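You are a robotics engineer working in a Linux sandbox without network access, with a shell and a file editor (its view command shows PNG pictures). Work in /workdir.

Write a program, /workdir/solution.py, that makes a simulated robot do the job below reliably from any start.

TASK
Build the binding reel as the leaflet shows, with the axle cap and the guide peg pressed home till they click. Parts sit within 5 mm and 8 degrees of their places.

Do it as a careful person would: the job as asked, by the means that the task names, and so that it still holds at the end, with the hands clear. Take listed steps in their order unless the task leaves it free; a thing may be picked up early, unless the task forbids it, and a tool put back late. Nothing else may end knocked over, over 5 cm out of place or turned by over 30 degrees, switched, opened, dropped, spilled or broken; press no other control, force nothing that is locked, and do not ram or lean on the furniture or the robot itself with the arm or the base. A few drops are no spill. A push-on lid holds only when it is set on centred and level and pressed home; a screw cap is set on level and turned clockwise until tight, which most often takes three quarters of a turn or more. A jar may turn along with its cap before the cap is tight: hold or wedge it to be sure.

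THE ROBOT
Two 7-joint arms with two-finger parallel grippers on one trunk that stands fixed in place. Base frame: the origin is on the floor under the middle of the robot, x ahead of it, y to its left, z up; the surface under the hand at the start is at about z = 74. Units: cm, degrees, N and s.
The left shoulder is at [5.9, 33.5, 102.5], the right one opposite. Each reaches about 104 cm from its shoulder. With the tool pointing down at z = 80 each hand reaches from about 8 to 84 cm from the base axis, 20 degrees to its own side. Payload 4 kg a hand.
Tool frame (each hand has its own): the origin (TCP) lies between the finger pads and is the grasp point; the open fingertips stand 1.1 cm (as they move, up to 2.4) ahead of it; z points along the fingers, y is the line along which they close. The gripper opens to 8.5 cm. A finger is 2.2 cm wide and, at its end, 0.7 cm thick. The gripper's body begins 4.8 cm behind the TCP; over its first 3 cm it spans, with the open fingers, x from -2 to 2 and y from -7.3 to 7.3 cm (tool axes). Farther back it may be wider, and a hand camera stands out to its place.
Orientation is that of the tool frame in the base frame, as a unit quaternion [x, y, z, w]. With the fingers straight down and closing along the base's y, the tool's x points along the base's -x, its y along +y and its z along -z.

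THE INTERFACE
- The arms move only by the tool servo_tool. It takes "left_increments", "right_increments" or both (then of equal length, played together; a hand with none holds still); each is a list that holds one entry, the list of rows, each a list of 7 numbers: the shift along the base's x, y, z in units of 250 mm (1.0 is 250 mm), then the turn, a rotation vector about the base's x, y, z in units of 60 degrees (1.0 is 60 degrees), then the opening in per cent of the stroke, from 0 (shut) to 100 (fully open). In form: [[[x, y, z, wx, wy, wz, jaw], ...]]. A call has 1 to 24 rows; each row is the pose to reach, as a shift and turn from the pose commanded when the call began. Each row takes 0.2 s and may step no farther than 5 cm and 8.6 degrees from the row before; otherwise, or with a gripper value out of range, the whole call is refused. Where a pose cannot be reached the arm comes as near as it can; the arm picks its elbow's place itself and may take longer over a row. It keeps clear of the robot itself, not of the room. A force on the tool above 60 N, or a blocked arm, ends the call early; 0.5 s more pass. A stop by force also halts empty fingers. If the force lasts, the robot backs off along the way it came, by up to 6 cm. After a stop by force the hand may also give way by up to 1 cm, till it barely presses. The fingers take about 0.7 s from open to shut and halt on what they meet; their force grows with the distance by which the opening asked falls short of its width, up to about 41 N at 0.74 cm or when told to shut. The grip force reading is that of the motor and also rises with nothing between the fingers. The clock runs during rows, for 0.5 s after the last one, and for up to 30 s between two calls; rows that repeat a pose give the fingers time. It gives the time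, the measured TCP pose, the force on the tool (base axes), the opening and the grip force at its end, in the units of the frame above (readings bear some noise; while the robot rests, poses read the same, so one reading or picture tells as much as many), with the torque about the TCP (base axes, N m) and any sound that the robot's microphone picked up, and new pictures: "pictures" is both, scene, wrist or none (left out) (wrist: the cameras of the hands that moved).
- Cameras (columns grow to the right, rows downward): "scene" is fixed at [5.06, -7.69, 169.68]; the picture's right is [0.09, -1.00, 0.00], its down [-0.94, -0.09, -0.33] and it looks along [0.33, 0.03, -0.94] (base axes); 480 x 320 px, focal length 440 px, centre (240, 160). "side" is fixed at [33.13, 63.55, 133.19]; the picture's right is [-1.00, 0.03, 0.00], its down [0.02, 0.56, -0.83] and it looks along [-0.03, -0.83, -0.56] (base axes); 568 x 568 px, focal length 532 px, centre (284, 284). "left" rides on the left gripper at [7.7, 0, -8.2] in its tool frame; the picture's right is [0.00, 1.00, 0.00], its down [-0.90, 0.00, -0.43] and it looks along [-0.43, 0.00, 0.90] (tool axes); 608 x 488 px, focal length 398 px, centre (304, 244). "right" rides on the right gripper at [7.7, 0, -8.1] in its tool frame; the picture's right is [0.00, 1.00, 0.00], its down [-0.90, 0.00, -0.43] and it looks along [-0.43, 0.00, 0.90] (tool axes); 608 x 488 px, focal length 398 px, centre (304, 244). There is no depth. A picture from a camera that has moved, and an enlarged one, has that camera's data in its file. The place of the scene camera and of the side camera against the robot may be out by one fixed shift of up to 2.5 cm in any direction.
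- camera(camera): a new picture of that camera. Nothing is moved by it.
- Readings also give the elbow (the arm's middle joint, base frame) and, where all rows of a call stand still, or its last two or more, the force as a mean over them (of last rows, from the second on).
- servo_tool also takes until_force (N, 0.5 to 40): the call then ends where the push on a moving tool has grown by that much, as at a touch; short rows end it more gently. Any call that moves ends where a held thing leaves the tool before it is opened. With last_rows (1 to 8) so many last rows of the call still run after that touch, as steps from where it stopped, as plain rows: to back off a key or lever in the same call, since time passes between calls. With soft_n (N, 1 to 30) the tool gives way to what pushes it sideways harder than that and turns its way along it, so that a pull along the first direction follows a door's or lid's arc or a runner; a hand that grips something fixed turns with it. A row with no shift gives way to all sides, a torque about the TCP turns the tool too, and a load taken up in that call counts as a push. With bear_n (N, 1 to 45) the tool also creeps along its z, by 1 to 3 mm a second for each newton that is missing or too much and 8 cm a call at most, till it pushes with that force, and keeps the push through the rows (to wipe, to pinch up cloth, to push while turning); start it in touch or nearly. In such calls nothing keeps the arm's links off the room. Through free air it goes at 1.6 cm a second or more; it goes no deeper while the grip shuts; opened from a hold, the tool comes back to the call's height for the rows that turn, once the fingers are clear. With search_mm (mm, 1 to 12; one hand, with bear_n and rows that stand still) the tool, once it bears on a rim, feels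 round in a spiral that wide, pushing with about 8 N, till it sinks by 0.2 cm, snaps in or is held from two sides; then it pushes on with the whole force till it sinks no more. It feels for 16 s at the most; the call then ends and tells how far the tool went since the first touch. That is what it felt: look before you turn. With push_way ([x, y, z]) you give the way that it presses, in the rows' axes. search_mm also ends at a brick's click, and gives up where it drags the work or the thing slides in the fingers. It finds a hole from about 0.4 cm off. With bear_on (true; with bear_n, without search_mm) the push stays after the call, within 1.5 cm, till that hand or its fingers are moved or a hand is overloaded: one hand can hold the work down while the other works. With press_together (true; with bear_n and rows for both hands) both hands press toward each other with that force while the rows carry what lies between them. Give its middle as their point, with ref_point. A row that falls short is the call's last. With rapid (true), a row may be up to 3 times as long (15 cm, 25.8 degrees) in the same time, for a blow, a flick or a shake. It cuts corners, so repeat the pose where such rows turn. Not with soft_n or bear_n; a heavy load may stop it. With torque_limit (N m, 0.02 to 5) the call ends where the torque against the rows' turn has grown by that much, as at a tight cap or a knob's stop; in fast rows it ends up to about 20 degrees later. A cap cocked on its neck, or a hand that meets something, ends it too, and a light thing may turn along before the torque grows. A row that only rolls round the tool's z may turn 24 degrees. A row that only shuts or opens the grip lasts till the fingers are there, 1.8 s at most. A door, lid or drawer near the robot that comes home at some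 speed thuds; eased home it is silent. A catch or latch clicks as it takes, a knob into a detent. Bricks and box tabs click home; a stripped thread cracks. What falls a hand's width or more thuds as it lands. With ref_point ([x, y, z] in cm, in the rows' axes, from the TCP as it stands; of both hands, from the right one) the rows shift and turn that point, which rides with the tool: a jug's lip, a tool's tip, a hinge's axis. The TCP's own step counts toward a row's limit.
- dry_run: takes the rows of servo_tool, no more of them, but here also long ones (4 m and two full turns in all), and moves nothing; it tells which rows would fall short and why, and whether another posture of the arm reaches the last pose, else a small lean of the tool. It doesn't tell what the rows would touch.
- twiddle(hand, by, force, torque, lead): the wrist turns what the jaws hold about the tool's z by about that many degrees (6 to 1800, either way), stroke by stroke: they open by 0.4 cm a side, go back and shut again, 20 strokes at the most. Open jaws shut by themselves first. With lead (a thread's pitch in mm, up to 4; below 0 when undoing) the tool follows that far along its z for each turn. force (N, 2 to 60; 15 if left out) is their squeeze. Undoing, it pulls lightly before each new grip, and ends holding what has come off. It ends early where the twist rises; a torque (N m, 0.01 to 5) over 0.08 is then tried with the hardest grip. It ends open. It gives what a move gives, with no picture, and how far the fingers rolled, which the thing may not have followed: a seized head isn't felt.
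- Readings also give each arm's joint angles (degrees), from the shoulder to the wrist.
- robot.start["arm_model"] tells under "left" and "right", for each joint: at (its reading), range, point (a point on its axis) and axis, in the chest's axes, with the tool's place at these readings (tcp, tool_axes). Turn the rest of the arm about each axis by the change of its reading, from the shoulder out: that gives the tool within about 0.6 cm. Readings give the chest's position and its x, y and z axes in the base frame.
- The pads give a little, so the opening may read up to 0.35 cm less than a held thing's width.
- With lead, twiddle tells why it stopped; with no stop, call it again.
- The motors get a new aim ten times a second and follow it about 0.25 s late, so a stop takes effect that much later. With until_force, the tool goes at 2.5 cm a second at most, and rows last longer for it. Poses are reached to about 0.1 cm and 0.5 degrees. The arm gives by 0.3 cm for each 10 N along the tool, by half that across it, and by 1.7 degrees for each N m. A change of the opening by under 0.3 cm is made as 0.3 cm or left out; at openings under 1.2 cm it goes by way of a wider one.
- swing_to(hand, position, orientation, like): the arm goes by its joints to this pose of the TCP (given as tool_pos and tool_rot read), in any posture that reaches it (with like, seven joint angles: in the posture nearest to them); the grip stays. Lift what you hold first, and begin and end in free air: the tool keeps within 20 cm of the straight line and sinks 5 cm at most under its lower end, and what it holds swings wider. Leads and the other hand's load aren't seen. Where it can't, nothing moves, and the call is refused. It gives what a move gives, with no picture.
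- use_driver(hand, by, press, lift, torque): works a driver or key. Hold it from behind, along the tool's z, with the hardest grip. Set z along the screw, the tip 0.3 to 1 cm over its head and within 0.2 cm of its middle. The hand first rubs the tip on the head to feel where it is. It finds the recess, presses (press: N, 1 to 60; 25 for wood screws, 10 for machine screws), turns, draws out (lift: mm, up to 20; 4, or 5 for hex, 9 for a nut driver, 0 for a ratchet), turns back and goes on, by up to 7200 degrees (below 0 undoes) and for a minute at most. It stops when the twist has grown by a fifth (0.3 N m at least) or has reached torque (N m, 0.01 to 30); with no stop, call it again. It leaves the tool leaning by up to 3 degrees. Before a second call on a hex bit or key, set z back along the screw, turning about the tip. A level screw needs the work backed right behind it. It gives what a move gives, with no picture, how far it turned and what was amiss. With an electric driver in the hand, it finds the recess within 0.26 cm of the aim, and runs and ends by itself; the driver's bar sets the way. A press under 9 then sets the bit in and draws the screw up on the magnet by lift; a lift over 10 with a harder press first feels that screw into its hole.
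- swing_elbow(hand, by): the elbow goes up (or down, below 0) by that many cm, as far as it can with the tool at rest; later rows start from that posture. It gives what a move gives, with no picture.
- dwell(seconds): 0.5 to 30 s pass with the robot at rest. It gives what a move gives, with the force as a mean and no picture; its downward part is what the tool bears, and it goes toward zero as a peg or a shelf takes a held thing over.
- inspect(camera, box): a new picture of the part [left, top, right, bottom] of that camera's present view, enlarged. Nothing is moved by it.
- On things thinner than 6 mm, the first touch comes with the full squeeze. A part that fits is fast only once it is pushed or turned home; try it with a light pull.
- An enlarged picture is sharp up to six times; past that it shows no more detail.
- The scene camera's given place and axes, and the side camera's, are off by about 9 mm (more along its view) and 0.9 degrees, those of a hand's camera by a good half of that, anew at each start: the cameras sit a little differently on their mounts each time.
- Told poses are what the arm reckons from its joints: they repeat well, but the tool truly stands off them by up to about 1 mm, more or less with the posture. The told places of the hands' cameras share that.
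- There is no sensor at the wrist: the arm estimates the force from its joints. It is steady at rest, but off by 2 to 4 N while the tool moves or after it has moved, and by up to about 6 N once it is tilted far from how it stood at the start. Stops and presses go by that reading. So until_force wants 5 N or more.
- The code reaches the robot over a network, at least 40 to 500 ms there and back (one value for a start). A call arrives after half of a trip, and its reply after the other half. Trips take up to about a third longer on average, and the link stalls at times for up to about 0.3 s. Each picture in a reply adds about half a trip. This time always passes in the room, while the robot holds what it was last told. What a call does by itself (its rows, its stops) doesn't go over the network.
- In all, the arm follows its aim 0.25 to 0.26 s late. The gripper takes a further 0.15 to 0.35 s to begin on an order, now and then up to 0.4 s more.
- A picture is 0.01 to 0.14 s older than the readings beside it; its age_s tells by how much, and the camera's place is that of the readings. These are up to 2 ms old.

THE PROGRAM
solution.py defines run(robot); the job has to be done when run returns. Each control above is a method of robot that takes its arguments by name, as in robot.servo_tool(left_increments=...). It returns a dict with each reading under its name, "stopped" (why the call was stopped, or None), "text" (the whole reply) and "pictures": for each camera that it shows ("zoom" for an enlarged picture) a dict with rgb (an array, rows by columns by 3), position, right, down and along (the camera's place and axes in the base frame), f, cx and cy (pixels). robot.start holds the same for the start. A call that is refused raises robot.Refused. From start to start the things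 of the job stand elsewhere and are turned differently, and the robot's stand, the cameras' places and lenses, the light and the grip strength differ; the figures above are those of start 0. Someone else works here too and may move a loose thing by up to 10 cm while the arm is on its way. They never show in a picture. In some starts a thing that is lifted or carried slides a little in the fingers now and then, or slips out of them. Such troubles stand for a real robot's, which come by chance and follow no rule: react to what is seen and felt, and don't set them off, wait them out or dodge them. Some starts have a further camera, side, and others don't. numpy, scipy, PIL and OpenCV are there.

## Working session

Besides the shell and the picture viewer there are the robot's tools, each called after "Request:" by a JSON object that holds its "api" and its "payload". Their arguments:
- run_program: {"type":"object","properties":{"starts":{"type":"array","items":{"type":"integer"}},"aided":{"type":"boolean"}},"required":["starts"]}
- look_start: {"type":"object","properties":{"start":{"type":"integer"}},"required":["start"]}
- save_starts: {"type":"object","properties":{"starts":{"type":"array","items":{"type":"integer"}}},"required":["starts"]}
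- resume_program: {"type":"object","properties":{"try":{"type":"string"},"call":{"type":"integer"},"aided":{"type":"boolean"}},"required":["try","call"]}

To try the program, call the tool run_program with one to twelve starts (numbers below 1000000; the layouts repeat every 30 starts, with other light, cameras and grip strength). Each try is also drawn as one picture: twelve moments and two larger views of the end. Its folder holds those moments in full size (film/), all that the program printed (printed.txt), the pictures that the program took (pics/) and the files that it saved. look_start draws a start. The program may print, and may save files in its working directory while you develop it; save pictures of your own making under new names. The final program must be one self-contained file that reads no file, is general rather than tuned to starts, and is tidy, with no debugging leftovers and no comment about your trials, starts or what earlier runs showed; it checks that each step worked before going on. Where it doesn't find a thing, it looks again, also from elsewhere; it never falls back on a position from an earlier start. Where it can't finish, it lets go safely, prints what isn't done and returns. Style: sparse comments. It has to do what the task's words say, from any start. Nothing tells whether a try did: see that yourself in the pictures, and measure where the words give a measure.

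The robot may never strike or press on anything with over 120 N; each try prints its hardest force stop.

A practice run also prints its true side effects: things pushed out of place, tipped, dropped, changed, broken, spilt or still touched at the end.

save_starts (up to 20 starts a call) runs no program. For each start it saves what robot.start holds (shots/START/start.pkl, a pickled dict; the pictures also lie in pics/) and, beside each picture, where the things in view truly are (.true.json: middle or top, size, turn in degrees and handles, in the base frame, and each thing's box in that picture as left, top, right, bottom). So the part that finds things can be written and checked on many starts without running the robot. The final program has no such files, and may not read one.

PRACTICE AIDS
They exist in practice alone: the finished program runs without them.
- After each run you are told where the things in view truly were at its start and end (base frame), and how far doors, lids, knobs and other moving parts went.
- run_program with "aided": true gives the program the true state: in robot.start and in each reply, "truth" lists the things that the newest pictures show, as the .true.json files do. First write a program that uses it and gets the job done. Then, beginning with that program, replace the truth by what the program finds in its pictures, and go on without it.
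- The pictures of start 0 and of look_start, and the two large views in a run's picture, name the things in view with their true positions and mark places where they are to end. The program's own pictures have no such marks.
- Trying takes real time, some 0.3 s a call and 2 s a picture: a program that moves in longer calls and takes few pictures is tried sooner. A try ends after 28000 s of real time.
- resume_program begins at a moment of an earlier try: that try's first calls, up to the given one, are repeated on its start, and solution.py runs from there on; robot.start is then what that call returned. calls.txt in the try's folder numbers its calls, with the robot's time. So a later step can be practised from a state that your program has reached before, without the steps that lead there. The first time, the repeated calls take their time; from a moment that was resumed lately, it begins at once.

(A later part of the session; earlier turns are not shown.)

```bash
cd /workdir; cat src/e_grip.py
```

```text
# ---------------------------------------------------------------- gripping

Grip = namedtuple('Grip', 'cost tool point width spare short')
Plan = namedtuple('Plan', 'hand grip before after')
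Held = namedtuple('Held', 'hand part frame grip origin')


def fan(point, width, closing, leans, depths, cost=0., spare=1.5, short=0., rolls=(0,)):
    """Grips from above, leaning about the closing line, whose fingertips reach `depth` past the point."""
    grips = []
    for lean, (rank, depth), sign, roll in product(leans, enumerate(depths), (1, -1), rolls):
        pointing, T = put(spin(closing, lean), -Z), np.eye(4)
        T[:3] = np.c_[np.cross(sign * closing, pointing), sign * closing, pointing,
                      point + pointing * (depth - finger_reach(width))]
        grips.append(Grip(cost + .5 * rank, spin(X, roll) @ T, finger_reach(width) - depth, width, spare, short))
    return grips


SWEEP = (0, 15, -15, 30, -30, 45, -45, 60, -60, 75, -75, 90, -90)
ROLLS = [spin(X, a) for a in range(0, 360, 15)]
HALF_TURN = [np.eye(4), spin(Z, 180)]
EITHER_WAY = [flip @ roll for flip in HALF_TURN for roll in ROLLS]

# way: how the part goes in; stages: (distance short of home to aim at, distance to go in to).
Kind = namedtuple('Kind', 'hand way stages fine home grips same seats')
KINDS = {
    'upright': Kind('right', -Z, [(2.25, 0)], .04, .15,
                    fan((0, 0, 8.4), 5, Y, SWEEP, (1, .45, .15, -.2)) + fan((0, 0, 9), 1.17, X, SWEEP, (1,), 1.5),
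                    HALF_TURN, HALF_TURN),
    'axle': Kind('right', -X, [(12.95, 11.4), (7.5, 5.8), (None, 0)], .05, .2,
                 fan((13.95, 0, 0), 2.1, Y, (15,), (1.4,), short=.45, spare=1.2)
                 + fan((11.3, 0, 0), 1, Y, (0,), (.7, .35), 3, short=2.9, spare=1.2, rolls=range(0, 360, 15)),
                 [spin(X, a) for a in (0, 8, -8, 16, -16)], ROLLS),
    'disc': Kind('left', X, [(.35, 0)], .05, .4, fan((0, 0, 3.9), .64, X, (0,), (.8, .4)), EITHER_WAY, ROLLS),
    'roll': Kind('left', X, [(.35, 0)], .1, .4, fan((0, 0, 0), 5.5, Y, SWEEP, (1.2, .7), spare=2),
                 EITHER_WAY, ROLLS),
    'cap': Kind('left', X, [(.3, 1)], .04, .2, fan((-.3, 0, 0), 2.36, Y, SWEEP[1:], (.7, .5, .3)), ROLLS, ROLLS),
    'peg': Kind('left', X, [(1.65, .6)], .04, .15, fan((-6.4, 0, 0), 1.8, Y, SWEEP[::2], (1.3, .6, .2)), ROLLS, ROLLS),
    'base': Kind('right', -Z, [], 0, 0, fan((4.75, 0, 2.4), 4.22, X, (0,), (.4,), spare=.55), [np.eye(4)], [np.eye(4)]),
}
IN_HAND = np.array([.35, .04, .35, .6, 4, .6])
LOOSE = np.array([1, 1, 1, 12, 12, 12])

# The ways in which each part lies at rest.
LYING = {'upright': [spin(Y, 90), spin(X, 90)], 'axle': [spin(X, 90), spin(X, -90)], 'disc': [spin(Y, 90)],
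         'roll': [pose(), spin(Y, 90)], 'cap': [pose(), spin(Y, 90), spin(Y, -90)], 'peg': [pose()]}


def grid(*ranges):
    return np.stack(np.meshgrid(*(np.arange(*r) for r in ranges)), -1).reshape(-1, 3)


class Handler(Bench):
    """Takes parts up, sets them down, and finds them again when they are lost."""

    def __init__(self, robot):
        super().__init__(robot)
        self.setbacks = 0

    def carrying(self, goal):
        """The tool pose that brings the held part to a goal."""
        return goal @ inv(self.held.part.world({self.held.hand: np.eye(4)}))

    def plan(self, part, start, goals, strokes, hands=HANDS):
        """The best hand and grip to take a part from a start to one of the goals."""
        kind, things, options = KINDS[part.name], self.obstacles([part]), []
        for hand, grip in product(hands, kind.grips):
            ends = []
            for poses in ([start @ same for same in kind.same], goals):
                tools = [(k, P, P @ grip.tool) for k, P in enumerate(poses)]
                tools = [(self.strain(hand, T), k, P, T) for k, P, T in tools if T[2, 2] < -.2]
                ends.append(sorted([end for end in tools if end[0] < 5], key=lambda end: end[0])[:7])
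            for take, give in product(*ends):
                twist = abs(self.posture(hand, take[3])[0] - self.posture(hand, give[3])[0]).max()
                cost = grip.cost + take[0] + give[0] + twist / 150 + 1.5 * (hand != kind.hand)
                cost += RNG.random() * .4 * self.setbacks
                options.append((cost, hand, grip, take, give))
        gaps = {}

        def gap(grip, end, strokes):
            _, _, P, T = end
            key = (T.tobytes(), len(strokes))
            if key not in gaps:
                wide, gaps[key] = grip.width + grip.spare, .6
                trials = [(moved(T, -P[:3, :3] @ kind.way * (d + grip.short * (d == 0))), grip.width) for d in strokes]
                T = trials[0][0] if trials else T
                trials += [(T, grip.width), (T, wide), (T @ pose(-Z * 3), wide), (T @ pose(-Z * 8), wide)]
                for tool, opening in trials:
                    if gaps[key] > .08:
                        gaps[key] = clearance(hand_at(tool, opening), things, gaps[key])
            return gaps[key]

        best = (np.inf, None)
        for cost, hand, grip, take, give in sorted(options, key=lambda option: option[0]):
            if cost > best[0]:
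                break
            if gap(grip, take, ()) > .08 and gap(grip, give, strokes) > .08:
                cost += 1.2 - gap(grip, take, ()) / 2 - 1.5 * gap(grip, give, strokes)
                best = min(best, (cost, Plan(hand, grip, take[1], give[1])), key=lambda option: option[0])
        return best[1]

    def take(self, part, plan):
        """Has a last look at the part from just above, and grips it."""
        hand, grip, kind = plan.hand, plan.grip, KINDS[part.name]
        stand = part if part is self.base else part.parent
        self.set_jaw(hand, grip.width + grip.spare)
        tool = kind.same[plan.before] @ grip.tool
        aim = part.world() @ tool
        self.travel(hand, aim @ pose(-Z * 9))
        view = self.look(hand, self.middle(part), part.shape.radius + 4)
        if not self.refit(stand, [view]) or not self.confirm(part, [view]):
            raise Trouble(f'the {part.name} is not where it was')
        goal = part.world() @ tool
        if apart(aim, goal)[0] > 1.5 or apart(aim, goal)[1] > 8:
            raise Trouble(f'the {part.name} has moved')
        self.move(hand, goal @ pose(-Z * 6), 3)
        if not self.move(hand, goal @ pose(-Z * .1), .5, until_force=9):
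            if apart(self.tools[hand], goal)[0] > .4:
                self.draw_back(hand, grip)
                raise Trouble(f'something is in the way at the {part.name}')
            goal = goal @ pose(-Z * .35)
        self.settle(hand, goal, np.zeros(3), goal[:3, 2], .07)
        self.set_jaw(hand, grip.width - 1.3)
        if not -.45 < self.openings[hand] - grip.width < .25:
            self.draw_back(hand, grip)
            raise Trouble(f'the {part.name} was not gripped')
        frame, origin = Body('grip', None, hand, pose(Z * grip.point)), part.world() @ kind.same[plan.before]
        part.parent, part.local = frame, inv(frame.world(self.tools)) @ origin
        self.held = Held(hand, part, frame, grip, origin)

    def confirm(self, part, views):
        if part is self.base:
            return True
        fit = Fit(views, self.things, {part: PLAY[part.name]}, [part.parent][:bool(part.parent.shape)]).run()
        return fit.quality[part] > GOOD - .1

    def grip_is_good(self):
        """Tells by the hand's own camera whether the held part has come along."""
        hand, part, frame, _, origin = self.held
        views, gripped = [self.look(hand, self.middle(part), part.shape.radius + 3)], frame.local
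        along = best_fit(views, self.things, {frame: IN_HAND * 1.5}, [part]).quality[part]
        behind = Body(part.name, part.shape, None, origin)
        others = [body for body in self.things if body is not part]
        stayed = Fit(views, others + [behind], {behind: LOOSE * .1}).run().quality[behind]
        if along > GOOD - .15 and (along > stayed - .1 or apart(part.world(self.tools), origin)[0] < 1.5):
            return True
        frame.local = gripped
        return False

    def carry(self, goal):
        """Takes the held part to a pose; before it goes sideways, makes sure that it was lifted."""
        def check():
            if not self.grip_is_good():
                raise Trouble(f'the {self.held.part.name} has slid in the fingers')

        self.travel(self.held.hand, self.carrying(goal), check)

    def draw_back(self, hand, grip):
        self.set_jaw(hand, grip.width + grip.spare)
        self.shift(hand, -self.tools[hand][:3, 2] * 7)

    def release(self):
        held, self.held = self.held, None
        self.lay(held.part, held.part.world(self.tools))
        self.draw_back(held.hand, held.grip)

    def lower(self, depth):
        self.shift(self.held.hand, -Z * depth, .2, until_force=7)
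        self.release()

    def set_down(self, goal):
        self.carry(moved(goal, Z * 1.2))
        self.lower(1.3)

    def put_back(self):
        hand, goal = self.held.hand, self.carrying(self.held.origin)
        if norm((goal - self.tools[hand])[:2, 3]) > 1:
            self.travel(hand, moved(goal, Z * 4))
        self.lower(max(self.tools[hand][2, 3] - goal[2, 3], 0))

    def lay(self, part, T):
        """Notes a part as lying loose."""
        T = inv(self.board.local) @ T
        if part is self.base:
            part.parent, part.local = self.board, pose((*T[:2, 3], 0), Z * yaw_of(T))
        else:
            part.rest_on(Body('spot', None, self.board, pose(put(T, part.shape.middle))), self.board.local @ T)

    def free_poses(self, part):
        """Poses in which the part may be laid on the barest patch of the board."""
        things, poses = self.obstacles([part, self.board, self.room[0]]), []
        for lying, azimuth in product(LYING[part.name][:2], range(0, 360, 45)):
            T = spin(Z, azimuth) @ lying @ pose(-part.shape.middle)
            T = moved(T, -Z * put(T, part.shape.corners)[:, 2].min())
            spots = [self.board.local @ moved(T, spot) for spot in grid((-10, 14, 2), (-12, -3, 2), (0, 1))]
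            gaps = [clearance([(part.shape, P, 0)], things, 4) for P in spots]
            poses += [spots[np.argmax(gaps)]] if max(gaps) > .8 else []
        return poses

    def trace(self, part, views, guesses):
        """The guess that fits the pictures best, also when turned end for end, and how well it fits."""
        others, fits = [body for body in self.things if body is not part], []

        def attempt(T, slack, grains):
            spot = Body('spot', None, None, pose(put(T, part.shape.middle)))
            body = Body(part.name, part.shape, spot, inv(spot.local) @ T)
            fit = Fit(views, others + [body], {spot: LOOSE * slack}, [body]).run(grains)
            fits.append((fit.score, fit.quality[body] * min(fit.extent[body] / part.shape.radius / 3, 1), body.world()))
            return max(fits, key=lambda item: item[0])

        for guess in guesses:
            _, _, best = attempt(guess, .6, (.2, .1, .05))
        middle = pose(part.shape.middle)
        for axis in (X, Y, Z):
            attempt(best @ middle @ spin(axis, 180) @ inv(middle), .3, (.12, .05))
        _, _, best = max(fits, key=lambda item: item[0])
        return attempt(best, .2, (.08,))[1:]

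    def sightings(self, part, views, cells):
        known = [body for body in self.things[1:] if body is not part]
        hunt = Hunt(views, part.shape, known, self.board)
        return [T for _, T in hunt.anywhere(cells, LYING[part.name], self.board.local[2, 3], 5)]

    def find(self, part, views, guesses):
        """Looks for a part at the guesses and all round, first from afar and then closely."""
        cells = put(self.board.local, grid((-50, 42, .7), (-26, 26, .7), (-.3, 4.5, 1)))
        for side in (0, -1, 1):
            if side:
                views = self.overlook(put(self.board.local, grid((-14, 15, 7), (-20, 21, 10), (0, 1)) + X * side * 24), 40)
            _, rough = self.trace(part, views, guesses + self.sightings(part, views, cells))
            self.lay(part, rough)
            centre, close = self.middle(part), []
            for _ in range(2):
                close += self.overlook(put(rough, part.shape.skin[::6]), 28, close)
                near = centre + grid((-9, 9, .5), (-9, 9, .5), (-3, 3, .6))
                quality, T = self.trace(part, close, [rough] + self.sightings(part, close, near))
                if quality > GOOD + .05 * (part.name != 'axle'):
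                    lowest = put(T, part.shape.corners)[:, 2].min() - self.board.local[2, 3]
                    return self.lay(part, moved(T, -Z * sum(lowest - z for z in (-.8, 0, 2.6) if abs(lowest - z) < .25)))
        raise Trouble(f'the {part.name} is not to be found')
```

```bash
cd /workdir; cat src/f_job.py
```

```text
# ---------------------------------------------------------------- the job

STACK = (5.63, 3.7, 1.77, .25)  # middles of disc, roll, disc and cap, from the axle's tip
TIP = np.vstack([slab(.8, (-.7, 0), (.7, 0)), slab(1.1, (-.8, -.3), (.8, -.3), (-1.45, -1.3), (1.45, -1.3))]) + Z * 2.4


class Job(Handler):
    """Puts the parts together in the leaflet's order."""

    def __init__(self, robot):
        super().__init__(robot)
        self.order, self.done, self.spin, self.braced = [], [], np.eye(4), False

    def seat(self, part):
        """Where a part belongs, as the parts before it really stand."""
        base, index = self.base.world(), self.order.index(part)
        if part.name == 'upright':
            return base @ pose((SLOTS[index], 0, .6))
        if part.name == 'peg':
            return base @ pose(PEG_HOLE - Z * 1.4) @ STAND_UP
        inner, outer = (put(upright.world(), Z * BORE_HEIGHT) for upright in self.order[:2])
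        if part.name == 'axle':
            along = unit(outer - inner)
            level = pose(turn=turn_onto(base[:3, 0], along)) @ base
            return moved(level, outer + along * (.75 - SHAFT) - level[:3, 3])
        axle = self.order[2].world()
        level = pose(turn=turn_onto(base[:3, 0], axle[:3, 0])) @ base
        return moved(level, put(axle, X * (STACK[index - 3] - self.offset(self.order[2])[0])) - level[:3, 3])

    def stages(self, part):
        """The stages of going in; for parts on the axle, the aim is taken just off its tip."""
        stages = KINDS[part.name].stages
        if part not in self.order[3:7]:
            return stages
        mouth = STACK[self.order.index(part) - 3] + part.shape.corners[:, 0].max()
        return [(mouth + hover, inside) for hover, inside in stages]

    def offset(self, part):
        """How far the part is short of its seat, how far to the side, and how far turned."""
        kind, rel = KINDS[part.name], inv(self.seat(part)) @ part.world(self.tools)
        short = -rel[:3, 3] @ kind.way
        turn = angle(rel[:3, :3] @ kind.way, kind.way)
        if part.name == 'upright':
            turn = max(turn, 90 - abs(angle(rel[:3, 0], X) - 90))
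        return short, norm(rel[:3, 3] + short * kind.way), turn

    def station(self, part, short):
        return self.carrying(self.seat(part) @ self.spin @ pose(-short * KINDS[part.name].way))

    def slack(self, part, pushed=0.):
        slack = {self.base: np.array([.12 + pushed, .12 + pushed / 3, 0, 0, 0, .4 + 2 * pushed])}
        slack.update({body: np.array(PLAY[body.name]) for body in self.on(self.base)})
        for body in set(slack) & set(self.order[2:]):
            slack[body][0] += pushed
        if self.held:
            slack[self.held.frame] = IN_HAND
        return slack

    def focus(self, part, short):
        """The middle and size of what has to be seen while a part goes in."""
        P = self.seat(part) @ pose(-short * KINDS[part.name].way)
        centre, size = {'upright': (Z * 3.5, 7.5), 'axle': (X * 4.5, 9), 'disc': (X * 1.5, 6), 'roll': (X * 2, 6),
                        'cap': (X * 2, 5), 'peg': (-X * 2, 5.5)}[part.name]
        return put(P, centre), size

    def watch(self, part):
        """Sets the free hand where its camera best completes that of the working hand."""
        hand, other = self.held.hand, OTHER[self.held.hand]
        hovers = [hover for hover, _ in self.stages(part) if hover]
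        visits = [self.station(part, short) for short in (hovers[0] + 1.5, hovers[-1], 0)]
        visits += [visits[-1] @ pose(-Z * 7)] + line(moved(self.tools[hand], Z * 3), moved(visits[0], Z * 3), 6, 90)
        across = np.eye(3) - np.outer(*[self.seat(part)[:3, :3] @ KINDS[part.name].way] * 2)
        target = self.base if part.name in ('upright', 'peg') else self.order[0 if part.name == 'axle' else 2]

        def merit(T):
            doubts = []
            for hover in hovers:
                tools = {hand: self.station(part, hover), other: T}
                views = [self.imagine(h, tools, self.openings) for h in HANDS]
                fit = Fit(views, self.things, self.slack(part), [part]).forecast()
                doubt = fit.doubt(part, target, part.world(tools)[:3, 3], tools)
                doubts.append(np.trace(across @ doubt @ across) + .2 * np.trace(doubt))
            return -np.log(max(doubts)) / 2

        self.set_jaw(other, 0)
        self.vantage(other, self.focus(part, np.mean(hovers))[0], 29, merit, visits)

    def centre(self, part):
        """Takes a part that has been put in to be in line with its seat."""
        seat = self.seat(part)
        rel = inv(seat) @ part.world()
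        turn = Z * 180 * (rel[0, 0] < 0) if part.name == 'upright' else X * roll_of(rel)
        sag = Z * {'axle': .05, 'disc': .1, 'roll': .33}.get(part.name, 0)
        part.rest_on(self.base, seat @ pose(rel[:3, 3] * abs(KINDS[part.name].way) - sag, turn))

    def measure(self, part, pushed=0.):
        """Fits the part and the assembly in pictures from both hands, if need be from other places."""
        centre, size = self.focus(part, self.offset(part)[0])
        views = [self.look(hand, centre, size) for hand in HANDS]
        for body in self.order:
            if body.parent is self.base:
                self.centre(body)
        for wider, tries, enough in ((1, 1, .8), (2, 3, GOOD), (3, 3, GOOD)):
            if wider == 3:
                self.unbrace()
                for hand in [OTHER[self.held.hand]] if self.held else HANDS:
                    views.append(self.regard(hand, put(part.world(self.tools), part.shape.skin[::8]), 28, views))
            slack = self.slack(part, pushed)
            starts = {frame: frame.local for frame in slack}
            for frame in (self.base, self.held.frame if self.held else part):
                slack[frame] = slack[frame] * wider
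            fit = best_fit(views, self.things, slack, [part], (.25, .12, .05)[wider == 1:], tries)
            if (min(fit.quality[part] + .1 * (part.name == 'axle'), fit.quality[self.base]) > enough
                    and fit.extent[part] > 1.5 * part.shape.radius):
                return self.offset(part)
            for frame, local in starts.items():
                frame.local = local
        raise Trouble(f'the {part.name} is not seen where it should be')

    def align(self, part, hover):
        kind, hand = KINDS[part.name], self.held.hand
        for attempt in range(4):
            if kind.seats is ROLLS:
                self.spin = spin(X, roll_of(inv(self.seat(part)) @ part.world(self.tools)))
            self.settle(hand, self.station(part, hover), part.world({hand: np.eye(4)})[:3, 3], self.way(part), kind.fine * .7)
            short, aside, turn = self.measure(part)
            if max(aside, turn / 20, abs(short - hover) / 5) < kind.fine * (1.2 + attempt / 3):
                return

    def way(self, part):
        return self.seat(part)[:3, :3] @ KINDS[part.name].way

    def insert(self, part):
        hand, grip, stages = self.held.hand, self.held.grip, self.stages(part)
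        self.watch(part)
        self.carry(self.seat(part) @ self.spin @ pose(-(stages[0][0] + 1.8) * KINDS[part.name].way))
        self.watch(part)
        self.measure(part, .1)
        for hover, inside in stages:
            inside = max(inside, grip.short)
            for attempt in range(4):
                if attempt:
                    self.watch(part)
                if hover:
                    self.align(part, hover)
                if part in self.order[3:7]:
                    self.brace([self.station(part, 0), self.station(part, 0) @ pose(-Z * 7)])
                began = self.offset(part)[0]
                if self.advance(part, inside) < inside + .35:
                    break
                self.shift(hand, -self.way(part) * max((hover or began) + .2 - self.offset(part)[0], .5), .5)
                self.unbrace()
            else:
                raise Trouble(f'the {part.name} does not go in')
        if part.name == 'cap':
            self.brace([self.tools[hand]])
        if part.name in ('cap', 'peg'):
            self.snap(part, hand)
        short = .4 * (not self.clicked) if part.name in ('cap', 'peg') else self.offset(part)[0]
        self.release()
        self.assume(part, short)
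        self.unbrace()

    def brace(self, visits=()):
        """Sets the right hand against the crank, so that the axle cannot be pushed out."""
        if self.braced:
            return
        axle = self.order[2]
        way, stroke = self.way(axle), max(self.offset(axle)[0], 0)
        self.reach_for(['right'], axle, way, stroke, visits)
        self.shift('right', way * (stroke + .25), .15, until_force=8)
        self.assume(axle, 0)
        self.braced = True

    def unbrace(self):
        if self.braced:
            self.braced = False
            self.back_off('right', self.way(self.order[2]))

    def back_off(self, hand, way):
        away = moved(self.tools[hand], -way * 1.5)
        self.follow(hand, line(self.tools[hand], away, 2) + line(away, away @ pose(-Z * 5), 2))

    def advance(self, part, inside):
        """Moves the held part straight in; gives how far it is then short of home."""
        hand, way = self.held.hand, self.way(part)
        stroke = self.offset(part)[0] - inside
        if way[2] > -.5:
            if self.shift(hand, way * min(stroke, 1.2), .15, until_force=8) and stroke > 1.2:
                self.shift(hand, way * (self.offset(part)[0] - inside), .3, until_force=8)
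            return self.measure(part, .1 if self.braced else .5)[0]
        self.shift(hand, way * (stroke + .1), .12, until_force=7)
        if self.offset(part)[0] > inside + .5:
            self.servo({hand: [self.tools[hand]]}, bear_n=10, search_mm=3)
            if self.offset(part)[0] < stroke + inside - .5:
                self.shift(hand, way * max(self.offset(part)[0] - inside + .1, 0), .12, until_force=7)
        return self.measure(part)[0]

    def reach_for(self, hands, part, way, stroke, visits=()):
        """Brings a hand's shut fingertips to 0.3 cm off a part, to push it that way; gives the hand."""
        point = part.world()[:3, 3] + self.seat(part)[:3, :3] @ {
            'upright': Z * 11.2, 'axle': X * 13.55, 'disc': (-.32, 0, 1.6), 'roll': (-1.6, 0, 1.4), 'cap': -X,
            'peg': -X * 7.2}[part.name]
        if way[2] < -.5:
            poses = [downward(azimuth, lean) for azimuth in range(0, 360, 30) for lean in (0, 15, -15)]
        else:
            heading = np.degrees(np.arctan2(-way[1], -way[0]))
            poses = [spin(way, tilt) @ downward(heading, lean) @ spin(Z, roll)
                     for lean, roll, tilt in product((10, 20, 28, 45), range(0, 360, 90), (0, 15, -15))]
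        itself, options = [(part.shape, part.world(self.tools), 0)], []
        for hand in hands:
            things = self.obstacles([part]) + [item for T in visits for item in self.loaded(OTHER[hand], T, 1.5)]
            for T in poses:
                ahead = put(T, TIP) @ way
                T = moved(T, point - put(T, TIP[ahead > ahead.max() - .02].mean(0)))
                if self.strain(hand, T) < 4 and clearance(hand_at(moved(T, -way * .8), 0), itself, .6) > .5:
                    gap = min(clearance(hand_at(moved(T, way * d), 0), things, 2.5) for d in (-2, 0, stroke))
                    room = min([clearance(hand_at(T, 0), self.loaded(OTHER[hand], V), 6) for V in visits] + [6])
                    if gap > .1:
                        options.append((self.strain(hand, T) - 2 * min(gap, .6) - room / 4 + hands.index(hand), hand, T))
        if not options:
            raise Trouble(f'the {part.name} cannot be reached for a push')
        _, hand, T = min(options, key=lambda option: option[0])
        self.set_jaw(hand, 0)
        self.travel(hand, moved(T, -way * 2))
        self.settle(hand, moved(T, -way * .3), Z * 2, way, .07)
        return hand

    def push_home(self, part):
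        hands = sorted(HANDS, key=lambda hand: hand != KINDS[part.name].hand)
        way, stroke = self.way(part), self.offset(part)[0]
        if part in self.order[3:7]:
            hands = hands[:1]
            self.brace([moved(downward(0, 0), self.middle(part))])
        hand = self.reach_for(hands, part, way, stroke)
        if part.name in ('cap', 'peg'):
            self.snap(part, hand, .3)
        else:
            self.shift(hand, way * (stroke + .4), .15, until_force=10)
        self.assume(part, 0)
        self.back_off(hand, way)
        self.unbrace()

    def snap(self, part, hand, gap=0.):
        """Presses the cap or the peg straight on till it clicks; a bracing hand presses back as much."""
        way, stroke = self.way(part), max(self.offset(part)[0], 0) + gap
        ways = {hand: way, 'right': -way} if self.braced else {hand: way}
        began, rest, aims, force = self.tools, self.forces, dict(self.tools), 0
        for _ in range(45):
            goals = {}
            for h, push in ways.items():
                now = self.tools[h]
                ahead = (now - began[h])[:3, 3] @ push + .18 * (h == hand or force > 4)
                goals[h] = between(now, moved(began[h], push * ahead), .75)
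                aims[h] = likewise(aims[h], now, goals[h])
            home = self.clicked
            self.servo({h: [goal] * 2 for h, goal in goals.items()})
            force = max((rest[h] - self.forces[h]) @ ways[h] for h in ways)
            closed = sum((self.tools[h] - began[h])[:3, 3] @ ways[h] for h in ways)
            if home or self.stopped or force > 48 or closed > stroke + .45:
                break
        if not self.stopped:
            slack = {h: likewise(self.tools[h], aims[h], self.tools[h]) for h in ways}
            self.servo({h: [between(self.tools[h], slack[h], k / 4) for k in range(1, 5)] for h in ways})

    def assume(self, part, short):
        part.rest_on(self.base, moved(part.world(), self.way(part) * (self.offset(part)[0] - short)))

    def secure(self, part):
        """Checks a part that has been put in, and pushes it the rest of the way."""
        for _ in range(4):
            short = self.measure(part, .1)[0]
            if short < KINDS[part.name].home + .2 * self.clicked and (self.clicked or part.name not in ('cap', 'peg')):
                return
            self.push_home(part)
        raise Trouble(f'the {part.name} is not home')

    def fetch(self, part):
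        """Grips a part so that it can go in; if no grip does, lays it down another way first."""
        kind, hover = KINDS[part.name], self.stages(part)[0][0]
        seats, strokes = [self.seat(part) @ turn for turn in kind.seats], (0, hover / 2, hover + 1.8)
        plan = self.plan(part, part.world(), seats, strokes)
        if not plan:
            free = self.free_poses(part)
            for goals in ([T for T in free if self.plan(part, T, seats, strokes)], free):
                plan = self.plan(part, part.world(), goals, ())
                if plan:
                    self.take(part, plan)
                    self.set_down(goals[plan.after])
                    return self.fetch(part) if goals is not free else self.review(part)
            raise Trouble(f'there is no grip on the {part.name}')
        self.take(part, plan)
        self.spin, self.clicked = kind.seats[plan.after], False

    def set_base(self):
        """Brings the base to the middle of the board, with its slots to the right."""
        distance, turn = apart(self.base.local, WORK_PLACE)
        if distance < 6 and turn < 15:
            return
        goal = self.board.local @ WORK_PLACE
        plan = self.plan(self.base, self.base.world(), [goal], (0,))
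        if not plan:
            raise Trouble('there is no grip on the base')
        self.take(self.base, plan)
        self.set_down(goal)
        if not self.refit(self.base, [self.look(plan.hand)], .6):
            raise Trouble('the base is not where it was set down')

    def mount(self, part):
        if not self.held and not self.on(self.base):
            self.set_base()
        if not self.held and part.parent is not self.base:
            self.fetch(part)
        if self.held:
            self.insert(part)
        if part.parent is not self.base:
            raise Trouble(f'the {part.name} lies awkwardly')
        self.secure(part)

    def review(self, part):
        """Looks the board over, and finds out anew where the holders, the base and the part are."""
        loose = not self.held and part.parent not in self.things
        views = self.overlook(put(self.board.local, grid((-28, 29, 8), (-13, 14, 13), (2, 3))), 46)
        things, self.things = self.things, [body for body in self.things if body is not part or not loose]
        for stand in self.on(self.board):
            if not self.refit(stand, views, .4):
                self.hunt_stand(stand, views)
        self.things = things
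        if not self.held:
            holder, place = self.packed[part]
            self.find(part, views, [part.world(), holder.world() @ place, self.seat(part)])
            short, aside, turn = self.offset(part)
            if short < self.stages(part)[-1 - (part.name == 'axle')][0] - .6 and aside < .7 and turn < 15:
                part.rest_on(self.base, part.world())
            elif norm(self.middle(part) - put(holder.world() @ place, part.shape.middle)) < .6:
                part.rest_on(holder, part.world())

    def free_hands(self, keep):
        """Draws the hands out of the work; a held part is put back, unless it may be kept and sits well."""
        if self.held:
            hand, part = self.held.hand, self.held.part
            self.read(self.robot.dwell(seconds=1))
            if self.emptied() or self.clicked:
                self.release()
            elif part is not self.base:
                short, aside, _ = self.offset(part)
                if aside < 1.5 and short < self.stages(part)[0][0] + 1:
                    self.shift(hand, -self.way(part) * (self.stages(part)[0][0] + 1.8 - short), .4, until_force=15)
        self.unbrace()
        if self.held and not (keep and self.held.part is not self.base and self.grip_is_good()):
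            self.put_back()
        for hand in HANDS:
            if not self.holds(hand):
                self.park(hand)

    def build(self):
        self.survey()
        uprights, axle, discs, roll, cap, peg = ([b for b in self.things if b.name == name]
                                                 for name in ('upright', 'axle', 'disc', 'roll', 'cap', 'peg'))
        self.order = uprights + axle + discs[:1] + roll + discs[1:] + cap + peg
        self.assemble()

    def assemble(self):
        while len(self.done) < len(self.order):
            part = self.order[len(self.done)]
            try:
                if self.setbacks:
                    self.free_hands(keep=self.setbacks % 2)
                    self.review(part)
                self.mount(part)
            except Trouble as trouble:
                self.setbacks += 1
                if self.setbacks > 7:
                    raise
                print(f'Trying again: {trouble}')
            else:
                self.done.append(part)
                self.setbacks, self.clicked = 0, False


def run(robot):
    job = Job(robot)
    try:
        job.build()
    except Trouble as trouble:
        print(f'Not done: {trouble}. Not fitted:', ', '.join(part.name for part in job.order[len(job.done):]) or 'all')
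    for _ in range(3):
        try:
            return job.free_hands(keep=False)
        except Trouble as trouble:
            print(f'The hands are not clear: {trouble}')
```

```bash
cd /workdir; cat src/b_vision.py
```

```text
# ---------------------------------------------------------------- the hands' shape

def finger_reach(opening):
    return 2.4 - 1.3 * (opening / 8.5) ** 2


def slab(half, *outline):
    return np.array([[x, y, z] for x in (-half, half) for y, z in outline])


@lru_cache(None)
def fingers(opening):
    w, e = opening / 2, finger_reach(opening)
    pad = np.vstack([slab(1.1, (w, e - .3), (w + .8, e - .3), (w + 1.45, e - 1.3), (w + 1.45, e - 3.75), (w, e - 3.75)),
                     slab(.8, (w, e), (w + .7, e))])
    link = slab(1.35, (w + .2, e - 3.75), (w + 1.9, e - 3.4), (w + 3.2, e - 5), (w / 2 + 4.9, -8.7), (3.5, -9))
    knuckle = slab(1.95, (w + .2, e - 4.3), (w + .8, e - 3.85), (w + 1.4, e - 4.5), (2, -8), (.7, -7.5))
    return Shape([(part * [1, s, 1], BLACK) for s in (-1, 1) for part in (pad, link, knuckle)], pitch=9, grain=.5)


WRIST = Shape([(np.vstack([slab(1.6, (-3.8, -6.3), (3.8, -6.3)), put(STAND_UP, lathe((10, 3.8), (14, 3.8), n=12))]), BLACK),
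               (put(STAND_UP, lathe((14, 4.7), (35, 4.9), n=12)), BLACK),
               (put(pose((7.7, 0, -8.15), Y * -25.5), box(3, 4.6, 2.7, z=-2.9)), BLACK),
               (box(5, 2, 2, 6, 0, -13), BLACK)], pitch=9, grain=1.2)
CAMERA = pose((7.7, 0, -8.15), Y * -25.5) @ spin(Z, 90)


# ---------------------------------------------------------------- seeing

# Per colour: mean and spread of its warmth and of its tint toward magenta.
COLOURS = np.array([[-.265, .005, .06, .035], [.2, .01, .06, .035], [.175, -.055, .055, .025], [-.22, -.28, .09, .11],
                    [.28, .155, .06, .045], [.47, .42, .13, .13], [0, -.01, .08, .035]])


class Lens:
    """What is learnt about a hand's camera: how it sits on its mount, and its colour cast."""

    def __init__(self):
        self.local, self.cast = np.eye(4), np.zeros(2)


class View:
    """One picture, with the hands as they stood when it was taken."""

    def __init__(self, picture, lens, hand, tools, openings):
        self.rgb, self.lens, self.hand = picture['rgb'], lens, hand
        self.tools, self.openings = dict(tools), dict(openings)
        self.f, self.centre = picture['f'], np.array([picture['cx'], picture['cy']]) - .5
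        self.size = np.array(self.rgb.shape[1::-1])
        axes = np.array([picture[k] for k in ('right', 'down', 'along')]).T
        self.told = pose(picture['position'], Rotation.from_matrix(axes).as_rotvec(degrees=True))
        self.local = np.eye(4)
        self.cache = {}

    def world(self):
        return self.told @ self.lens.local @ self.local

    def project(self, points):
        q = put(inv(self.world()), points)
        return q[..., :2] / np.maximum(q[..., 2:], .1) * self.f + self.centre, q[..., 2]

    def smooth(self, blur):
        if blur not in self.cache:
            self.cache[blur] = cv2.GaussianBlur(self.rgb.astype(np.float32), (0, 0), blur)
        return self.cache[blur]

    def chroma(self, rgb):
        return np.log(rgb + 2) @ np.float32([[.5, .5], [0, -1], [-.5, .5]]) - self.lens.cast

    def likeness(self, rgb, colours):
        """0 to 1: how well each row of pixels may be of that row's colour."""
        model = COLOURS[colours][:, None]
        return 1 / (1 + (((self.chroma(rgb) - model[..., :2]) / model[..., 2:]) ** 2).sum(-1) ** 3 / 900)

    def shares(self):
        """For each pixel, the odds of each colour; black counts as none."""
        rgb = self.smooth(1.2)
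        off = (((self.chroma(rgb)[..., None, :] - COLOURS[:, :2]) / COLOURS[:, 2:]) ** 2).sum(-1)
        odds = (1 + off / 6) ** -4 / np.sqrt(COLOURS[:, 2:].prod(1))
        return odds / odds.sum(-1, keepdims=True) * np.clip(rgb.max(-1, keepdims=True) / 15 - 2, 0, 1)

    def mask(self, things):
        mask = np.zeros(self.rgb.shape[:2], np.uint8)
        for shape, T in things:
            for hull in shape.hulls:
                uv, depth = self.project(put(T, hull))
                if depth.max() > 2:
                    cv2.fillConvexPoly(mask, cv2.convexHull(uv.round().astype(np.int32)), 1)
        return cv2.dilate(mask, np.ones((3, 3))) > 0

    def blockers(self, bodies):
        found = [(b.shape, b.world(self.tools), -.03) for b in bodies]
        for hand, tool in self.tools.items():
            found.append((fingers(round(self.openings[hand], 1)), tool, .12))
            if hand != self.hand:
                found.append((WRIST, tool, .5))
        return found

    def shows(self, points, bodies):
        uv, depth = self.project(points)
        seen = (depth > 3) & (uv > 4).all(1) & (uv < self.size - 5).all(1)
        eye = self.world()[:3, 3]
        for shape, T, grow in self.blockers(bodies):
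            if seen.any():
                back = inv(T)
                seen[seen] = ~shape.hides(put(back, points[seen]), put(back, eye), grow)
        return seen


def motion(T, points):
    """How points move with a shift (cm) and a turn (degrees) of the frame T in its own axes."""
    axes = T[:3, :3].T
    swing = np.cross(axes, (points - T[:3, 3])[:, None]) * np.pi / 180
    return np.concatenate([np.broadcast_to(axes, swing.shape), swing], 1)


class Fit:
    """Moves bodies and views within their given slack till their edges lie on those in the pictures."""

    BINS = 16

    def __init__(self, views, bodies, slack, marks=(), view_slack=(.08, .12)):
        self.views, self.bodies = views, bodies
        self.shown = list(dict.fromkeys([b for b in slack if getattr(b, 'shape', None)] + list(marks)))
        slack = {**slack, **{v: np.repeat(view_slack, 3) for v in views}}
        self.frames = list(slack)
        self.slack = np.array([np.broadcast_to(slack[f], 6) for f in self.frames], float)
        for view in views:
            view.local = np.eye(4)
        self.starts = [f.local for f in self.frames]
        self.x = np.zeros(self.slack.shape)

    def apply(self):
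        for frame, start, step in zip(self.frames, self.starts, self.x * self.slack):
            frame.local = start @ pose(step[:3], step[3:])

    def rates(self, body, points, tools):
        rates = np.zeros((len(points), len(self.frames), 6, 3))
        for link in body.chain():
            if link in self.frames:
                rates[:, self.frames.index(link)] = motion(link.world(tools), points)
        return rates

    def outline(self, view, limit):
        """Visible edge points: pixel, normal, pixels per cm, rates, colour, rim or crease, weight, owner."""
        camera = view.world()
        eye, parts = camera[:3, 3], []
        for index, body in enumerate(self.shown):
            T, e = body.world(view.tools), body.shape.edges
            sight = unit(put(inv(T), eye) - e[:, :3])
            a, b = (e[:, 6:9] * sight).sum(1), (e[:, 9:12] * sight).sum(1)
            rim = a * b < 0
            e = np.c_[e, rim][rim | ((np.minimum(a, b) > .08) & (e[:, 15] > 0))]
            parts.append(np.c_[put(T, e[:, :3]), e[:, 3:6] @ T[:3, :3].T, e[:, 12:15] @ T[:3, :3].T,
                               e[:, 16:], np.full(len(e), index)])
        e = np.vstack(parts)
        e = e[view.shows(e[:, :3], self.bodies)]
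        uv, depth = view.project(e[:, :3])
        along = (view.project(e[:, :3] + e[:, 3:6] * .01)[0] - uv) * 100
        normal = unit(along)[:, ::-1] * [1, -1]
        normal *= np.where(((view.project(e[:, :3] + e[:, 6:9] * .01)[0] - uv) * normal).sum(1) < 0, -1, 1)[:, None]
        weight = norm(along, axis=1) * depth / view.f * e[:, 10] * (.7 + .3 * e[:, 11])
        owner = e[:, 12].astype(int)
        keep = np.zeros(len(e), bool)
        for index in np.unique(owner):
            mine = np.flatnonzero(owner == index)
            stride = len(mine) // limit + 1
            keep[mine[::stride]] = True
            weight[mine] *= stride
        e, uv, depth, normal, weight, owner = (v[keep] for v in (e, uv, depth, normal, weight, owner))
        slope = np.c_[normal * view.f, -((uv - view.centre) * normal).sum(1)] / depth[:, None] @ camera[:3, :3].T
        rates = np.zeros((len(e), len(self.frames), 6, 3))
        for index in np.unique(owner):
            rates[owner == index] = self.rates(self.shown[index], e[owner == index, :3], view.tools)
        for frame in (view, view.lens):
            if frame in self.frames:
                rates[:, self.frames.index(frame)] = -motion(camera, e[:, :3])
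        rates = np.einsum('nfkd,nd->nfk', rates, slope) * self.slack
        return uv, normal, view.f / depth, rates, e[:, 9].astype(int), e[:, 11], weight, owner

    def measure(self, grain, limit):
        """Edge evidence across each outline point, in bins of about `grain` cm."""
        rows = []
        for view in self.views:
            uv, normal, scale, rates, colour, rim, weight, owner = self.outline(view, limit)
            if not len(uv):
                continue
            step = max(.8, grain * np.median(scale))
            across = np.arange(-self.BINS - 3, self.BINS + 4)[:, None, None] * step * normal[:, None, None]
            aside = np.arange(-2, 3)[:, None] * max(1.5, min(step, 3)) * (normal[:, ::-1] * [1, -1])[:, None, None]
            grid = (uv[:, None, None] + across + aside).astype(np.float32).reshape(len(uv), -1, 2)
            rgb = cv2.remap(view.smooth(round(max(.7, .45 * step), 1)), grid, None, cv2.INTER_LINEAR,
                            borderMode=cv2.BORDER_REPLICATE).reshape(len(uv), -1, 5, 3).mean(2)
            jump = norm(rgb[:, 4:-2] - rgb[:, 2:-4], axis=2) / 20
            contrast = jump ** 2 * 200 / (rgb[:, 4:-2] + rgb[:, 2:-4] + 10).mean(2)
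            like = view.likeness(rgb, colour)
            inside, outside = np.maximum(like[:, :-6], like[:, 1:-5]), np.minimum(like[:, 6:], like[:, 5:-1])
            apart = 1 - .5 * outside * (rim * (colour > WOOD))[:, None]
            evidence = contrast / (contrast + .5) * (.25 + .75 * inside) * apart
            rows.append((jump, evidence, rates / step, weight, owner, np.median(scale) / step + 0 * weight))
        return [np.concatenate(column) for column in zip(*rows)]

    def search(self, grain, spread):
        """Random search, frame by frame, for the offsets with the most evidence."""
        found = self.measure(grain, 120)
        if not found:
            return
        jump, evidence, rates, weight = found[:4]
        crest = jump / (cv2.dilate(jump, np.ones((1, 5))) + 1e-6)
        table = cv2.GaussianBlur(evidence * crest ** 2, (5, 1), .8) * weight[:, None]
        offset = np.full(len(table), self.BINS + .5)
        for k in range(len(self.frames)):
            mine = np.flatnonzero(abs(rates[:, k]).sum(1) > 1e-6)
            if not len(mine):
                continue
            effect = rates[mine, k]
            sizes, axes = np.linalg.eigh(effect.T @ (effect * weight[mine, None]) / weight[mine].sum())
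            sigma = np.minimum(spread, self.BINS / 2.2 / np.sqrt(abs(sizes) + 1e-9))
            floor = np.minimum(sigma * .3, .5 / np.sqrt(abs(sizes) + 1e-9))
            elite = np.zeros((1, 6))
            for count, shrink in ((1500, 1), (800, .4), (500, .2), (300, .1), (200, 0)):
                noise = RNG.normal(size=(count, 6)) * np.maximum(sigma * shrink, floor) @ axes.T * (self.slack[k] > 0)
                tries = np.vstack([elite, elite[RNG.integers(len(elite), size=count)] + noise])
                bins = np.clip(offset[mine] + tries @ effect.T, 0, 2 * self.BINS).astype(int)
                score = table[mine, bins].sum(1) - .15 * ((self.x[k] + tries) ** 2).sum(1)
                elite = tries[np.argsort(-score)[:count // 30]]
            self.x[k] += elite[0]
            offset += rates[:, k] @ elite[0]
        self.apply()

    def polish(self, grain, window):
        """A robust least-squares step toward the nearest edges; also rates how well each body fits."""
        found = self.measure(grain, 250)
        self.quality, self.extent = ({b: 0. for b in self.shown} for _ in range(2))
        self.cover = np.eye(self.x.size)
        if not found:
            return
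        jump, evidence, rates, weight, owner, scale = found
        left, mid, right = jump[:, :-2], jump[:, 1:-1], jump[:, 2:]
        spot = np.arange(1 - self.BINS, self.BINS) + np.clip(.5 * (left - right) / (left - 2 * mid + right - 1e-6), -.5, .5)
        peaks = evidence[:, 1:-1] * np.minimum(mid, 4) ** .3 * (mid >= np.maximum(left, right))
        rates, rows = rates.reshape(len(rates), -1), np.arange(len(rates))
        noise = np.hypot(.5, .025 * scale)
        step = np.zeros(self.x.size)
        for width in (window, window * .7, window * .5):
            pull = np.exp(-.5 * ((spot - (rates @ step)[:, None]) / (width * noise[:, None])) ** 2)
            best = (peaks * pull).argmax(1)
            trust = evidence[rows, best + 1] * pull[rows, best] * weight / noise ** 2
            self.cover = inv(rates.T @ (rates * trust[:, None]) + np.eye(self.x.size))
            step = self.cover @ (rates.T @ (trust * spot[rows, best]) - self.x.ravel())
        self.x += step.reshape(-1, 6)
        self.apply()
        close = abs(spot - (rates @ step)[:, None]) < 2.5 * noise[:, None]
        match = np.minimum(2 * (evidence[:, 1:-1] * (peaks > 0) * close).max(1), 1)
        for index in np.unique(owner):
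            self.extent[self.shown[index]] = weight[owner == index].sum()
            self.quality[self.shown[index]] = np.average(match[owner == index], weights=weight[owner == index] + 1e-9)

    def run(self, grains=(.12, .05)):
        for k, grain in enumerate(grains):
            self.search(grain, 1 if k == 0 else .5)
        for grain, window in ((.04, 4), (.025, 4), (.02, 3)):
            self.polish(grain, window)
        self.score = sum(self.quality[b] * self.extent[b] ** .5 for b in self.shown) - .01 * (self.x ** 2).sum()
        return self

    def forecast(self):
        """How sure the fit would be, judged without the pictures."""
        sure = np.eye(self.x.size)
        for view in self.views:
            _, _, scale, rates, _, _, weight, _ = self.outline(view, 80)
            rates = rates.reshape(len(rates), self.x.size)
            sure += rates.T @ (rates * (.5 * weight / (.25 + (.025 * scale) ** 2))[:, None])
        self.cover = inv(sure)
        return self

    def doubt(self, body, target, point, tools):
        """Covariance of the offset between two bodies at a point."""
        point = np.array([point])
        rates = (self.rates(body, point, tools) - self.rates(target, point, tools))[0] * self.slack[..., None]
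        rates = rates.reshape(-1, 3)
        return rates.T @ self.cover @ rates


def best_fit(views, bodies, slack, marks=(), grains=(.12, .05), tries=2):
    """The best of several fits from the same beginning."""
    starts, fits = {frame: frame.local for frame in slack}, []
    for _ in range(tries):
        for frame, local in starts.items():
            frame.local = local
        fits.append(Fit(views, bodies, slack, marks).run(grains))
    best = max(fits, key=lambda fit: fit.score)
    best.apply()
    return best


class Hunt:
    """Looks for a shape by its colours, where no known body explains them."""

    def __init__(self, views, shape, known, board=None):
        self.views, self.shape, self.maps = views, shape, []
        chosen = RNG.permutation(len(shape.skin))[:90]
        self.points, tints = shape.middle + .92 * (shape.skin[chosen] - shape.middle), shape.tints[chosen]
        colours, self.layer = np.unique(tints, return_inverse=True)
        for view in views:
            odds = view.shares()
            hands = view.mask([(shape, T) for shape, T, _ in view.blockers([])])
            cover = view.mask([(b.shape, b.world(view.tools)) for b in known if b.name != 'base'])
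            layers = []
            for colour in colours:
                vote = 2 * odds[..., colour] - 1
                alike = view.mask([(b.shape, b.world(view.tools)) for b in known if colour in b.shape.tints])
                if board and colour in (WOOD, BROWN):
                    alike |= ~view.mask([(board.shape, board.world())])
                vote = np.where(alike, np.minimum(vote, .1), vote)
                vote = np.where(cover, np.maximum(vote, -.15), vote)
                layers.append(cv2.copyMakeBorder(np.where(hands, 0, vote), 1, 1, 1, 1, cv2.BORDER_CONSTANT, value=0))
            self.maps.append(np.float32(layers))

    def votes(self, points, layer):
        total = 0
        for view, maps in zip(self.views, self.maps):
            u, v = np.moveaxis(np.clip(view.project(points)[0] + 1.5, 0, view.size + 1).astype(int), -1, 0)
            total = total + maps[layer, v, u]
        return total / len(self.views)

    def score(self, poses):
        return np.concatenate([self.votes(put(part, self.points), self.layer).mean(1)
                               for part in np.array_split(poses, len(poses) // 2000 + 1)])

    def shaken(self, poses, shift, turn):
        """The poses with random shifts, and turns about their middles, in the room's axes."""
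        middles = put(poses, [self.shape.middle])[:, 0]
        turns = Rotation.from_rotvec(RNG.normal(size=middles.shape) * turn, degrees=True).as_matrix()
        poses = poses.copy()
        poses[:, :3, :3] = turns @ poses[:, :3, :3]
        poses[:, :3, 3] = middles + RNG.normal(size=middles.shape) * shift - poses[:, :3, :3] @ self.shape.middle
        return poses

    def climb(self, poses, shift, turn, count, score=None):
        """Improves the best few unlike poses by random steps; gives (score, pose), best first."""
        score = score or self.score
        order, found = poses[np.argsort(-score(poses))[:1500]], []
        for _ in range(count):
            if not len(order):
                break
            best = order[:1]
            apart = norm(put(order, self.points[:12]) - put(best, self.points[:12]), axis=2).mean(1)
            order = order[apart > .3 * self.shape.radius]
            for scale in (1, .8, .6, .45, .3, .2, .12):
                tries = self.shaken(best[RNG.integers(len(best), size=200)], scale * shift, scale * turn)
                tries = np.concatenate([best, tries])
                scores = score(tries)
                best = tries[np.argsort(-scores)[:6]]
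            found.append((scores.max(), best[0]))
        return sorted(found, key=lambda item: -item[0])

    def on_level(self, near, reach, turn, count=2, score=None):
        """Poses of the shape slid and turned on the level it stands on."""
        poses = np.repeat(near[None], 9000, 0)
        poses[:, :2, 3] += RNG.uniform(-reach, reach, (len(poses), 2))
        turns = Rotation.from_rotvec(RNG.uniform(-turn, turn, (len(poses), 1)) * Z, degrees=True)
        poses[:, :3, :3] = turns.as_matrix() @ near[:3, :3]
        return self.climb(poses, np.array([1, 1, 0]), 6 * Z, count, score)

    def anywhere(self, cells, lying, level, count=3):
        """Poses of the shape at any tilt near the level, through those cells of space that show its colours."""
        chosen = RNG.integers(len(self.points), size=16000)
        turns = Rotation.from_rotvec(RNG.uniform(0, 360, (len(chosen), 1)) * Z, degrees=True).as_matrix()
        poses = np.array(lying)[RNG.integers(len(lying), size=len(chosen))]
        poses[:, :3, :3] = turns @ poses[:, :3, :3]
        poses[::3, :3, :3] = Rotation.from_quat(RNG.normal(size=(len(poses[::3]), 4))).as_matrix()
        poses[:, :3, 3] = -np.einsum('nij,nj->ni', poses[:, :3, :3], self.points[chosen])
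        for layer in np.unique(self.layer):
            mine = self.layer[chosen] == layer
            poses[mine, :3, 3] += RNG.choice(cells[np.argsort(-self.votes(cells, layer))[:400]], mine.sum())

        def score(poses):
            lowest = (poses[:, 2, :3] @ self.points.T).min(1) + poses[:, 2, 3]
            return self.score(poses) - .03 * abs(lowest - level) - .3 * np.maximum(level - 1 - lowest, 0)

        return self.climb(poses, .7, 10, count, score)
```

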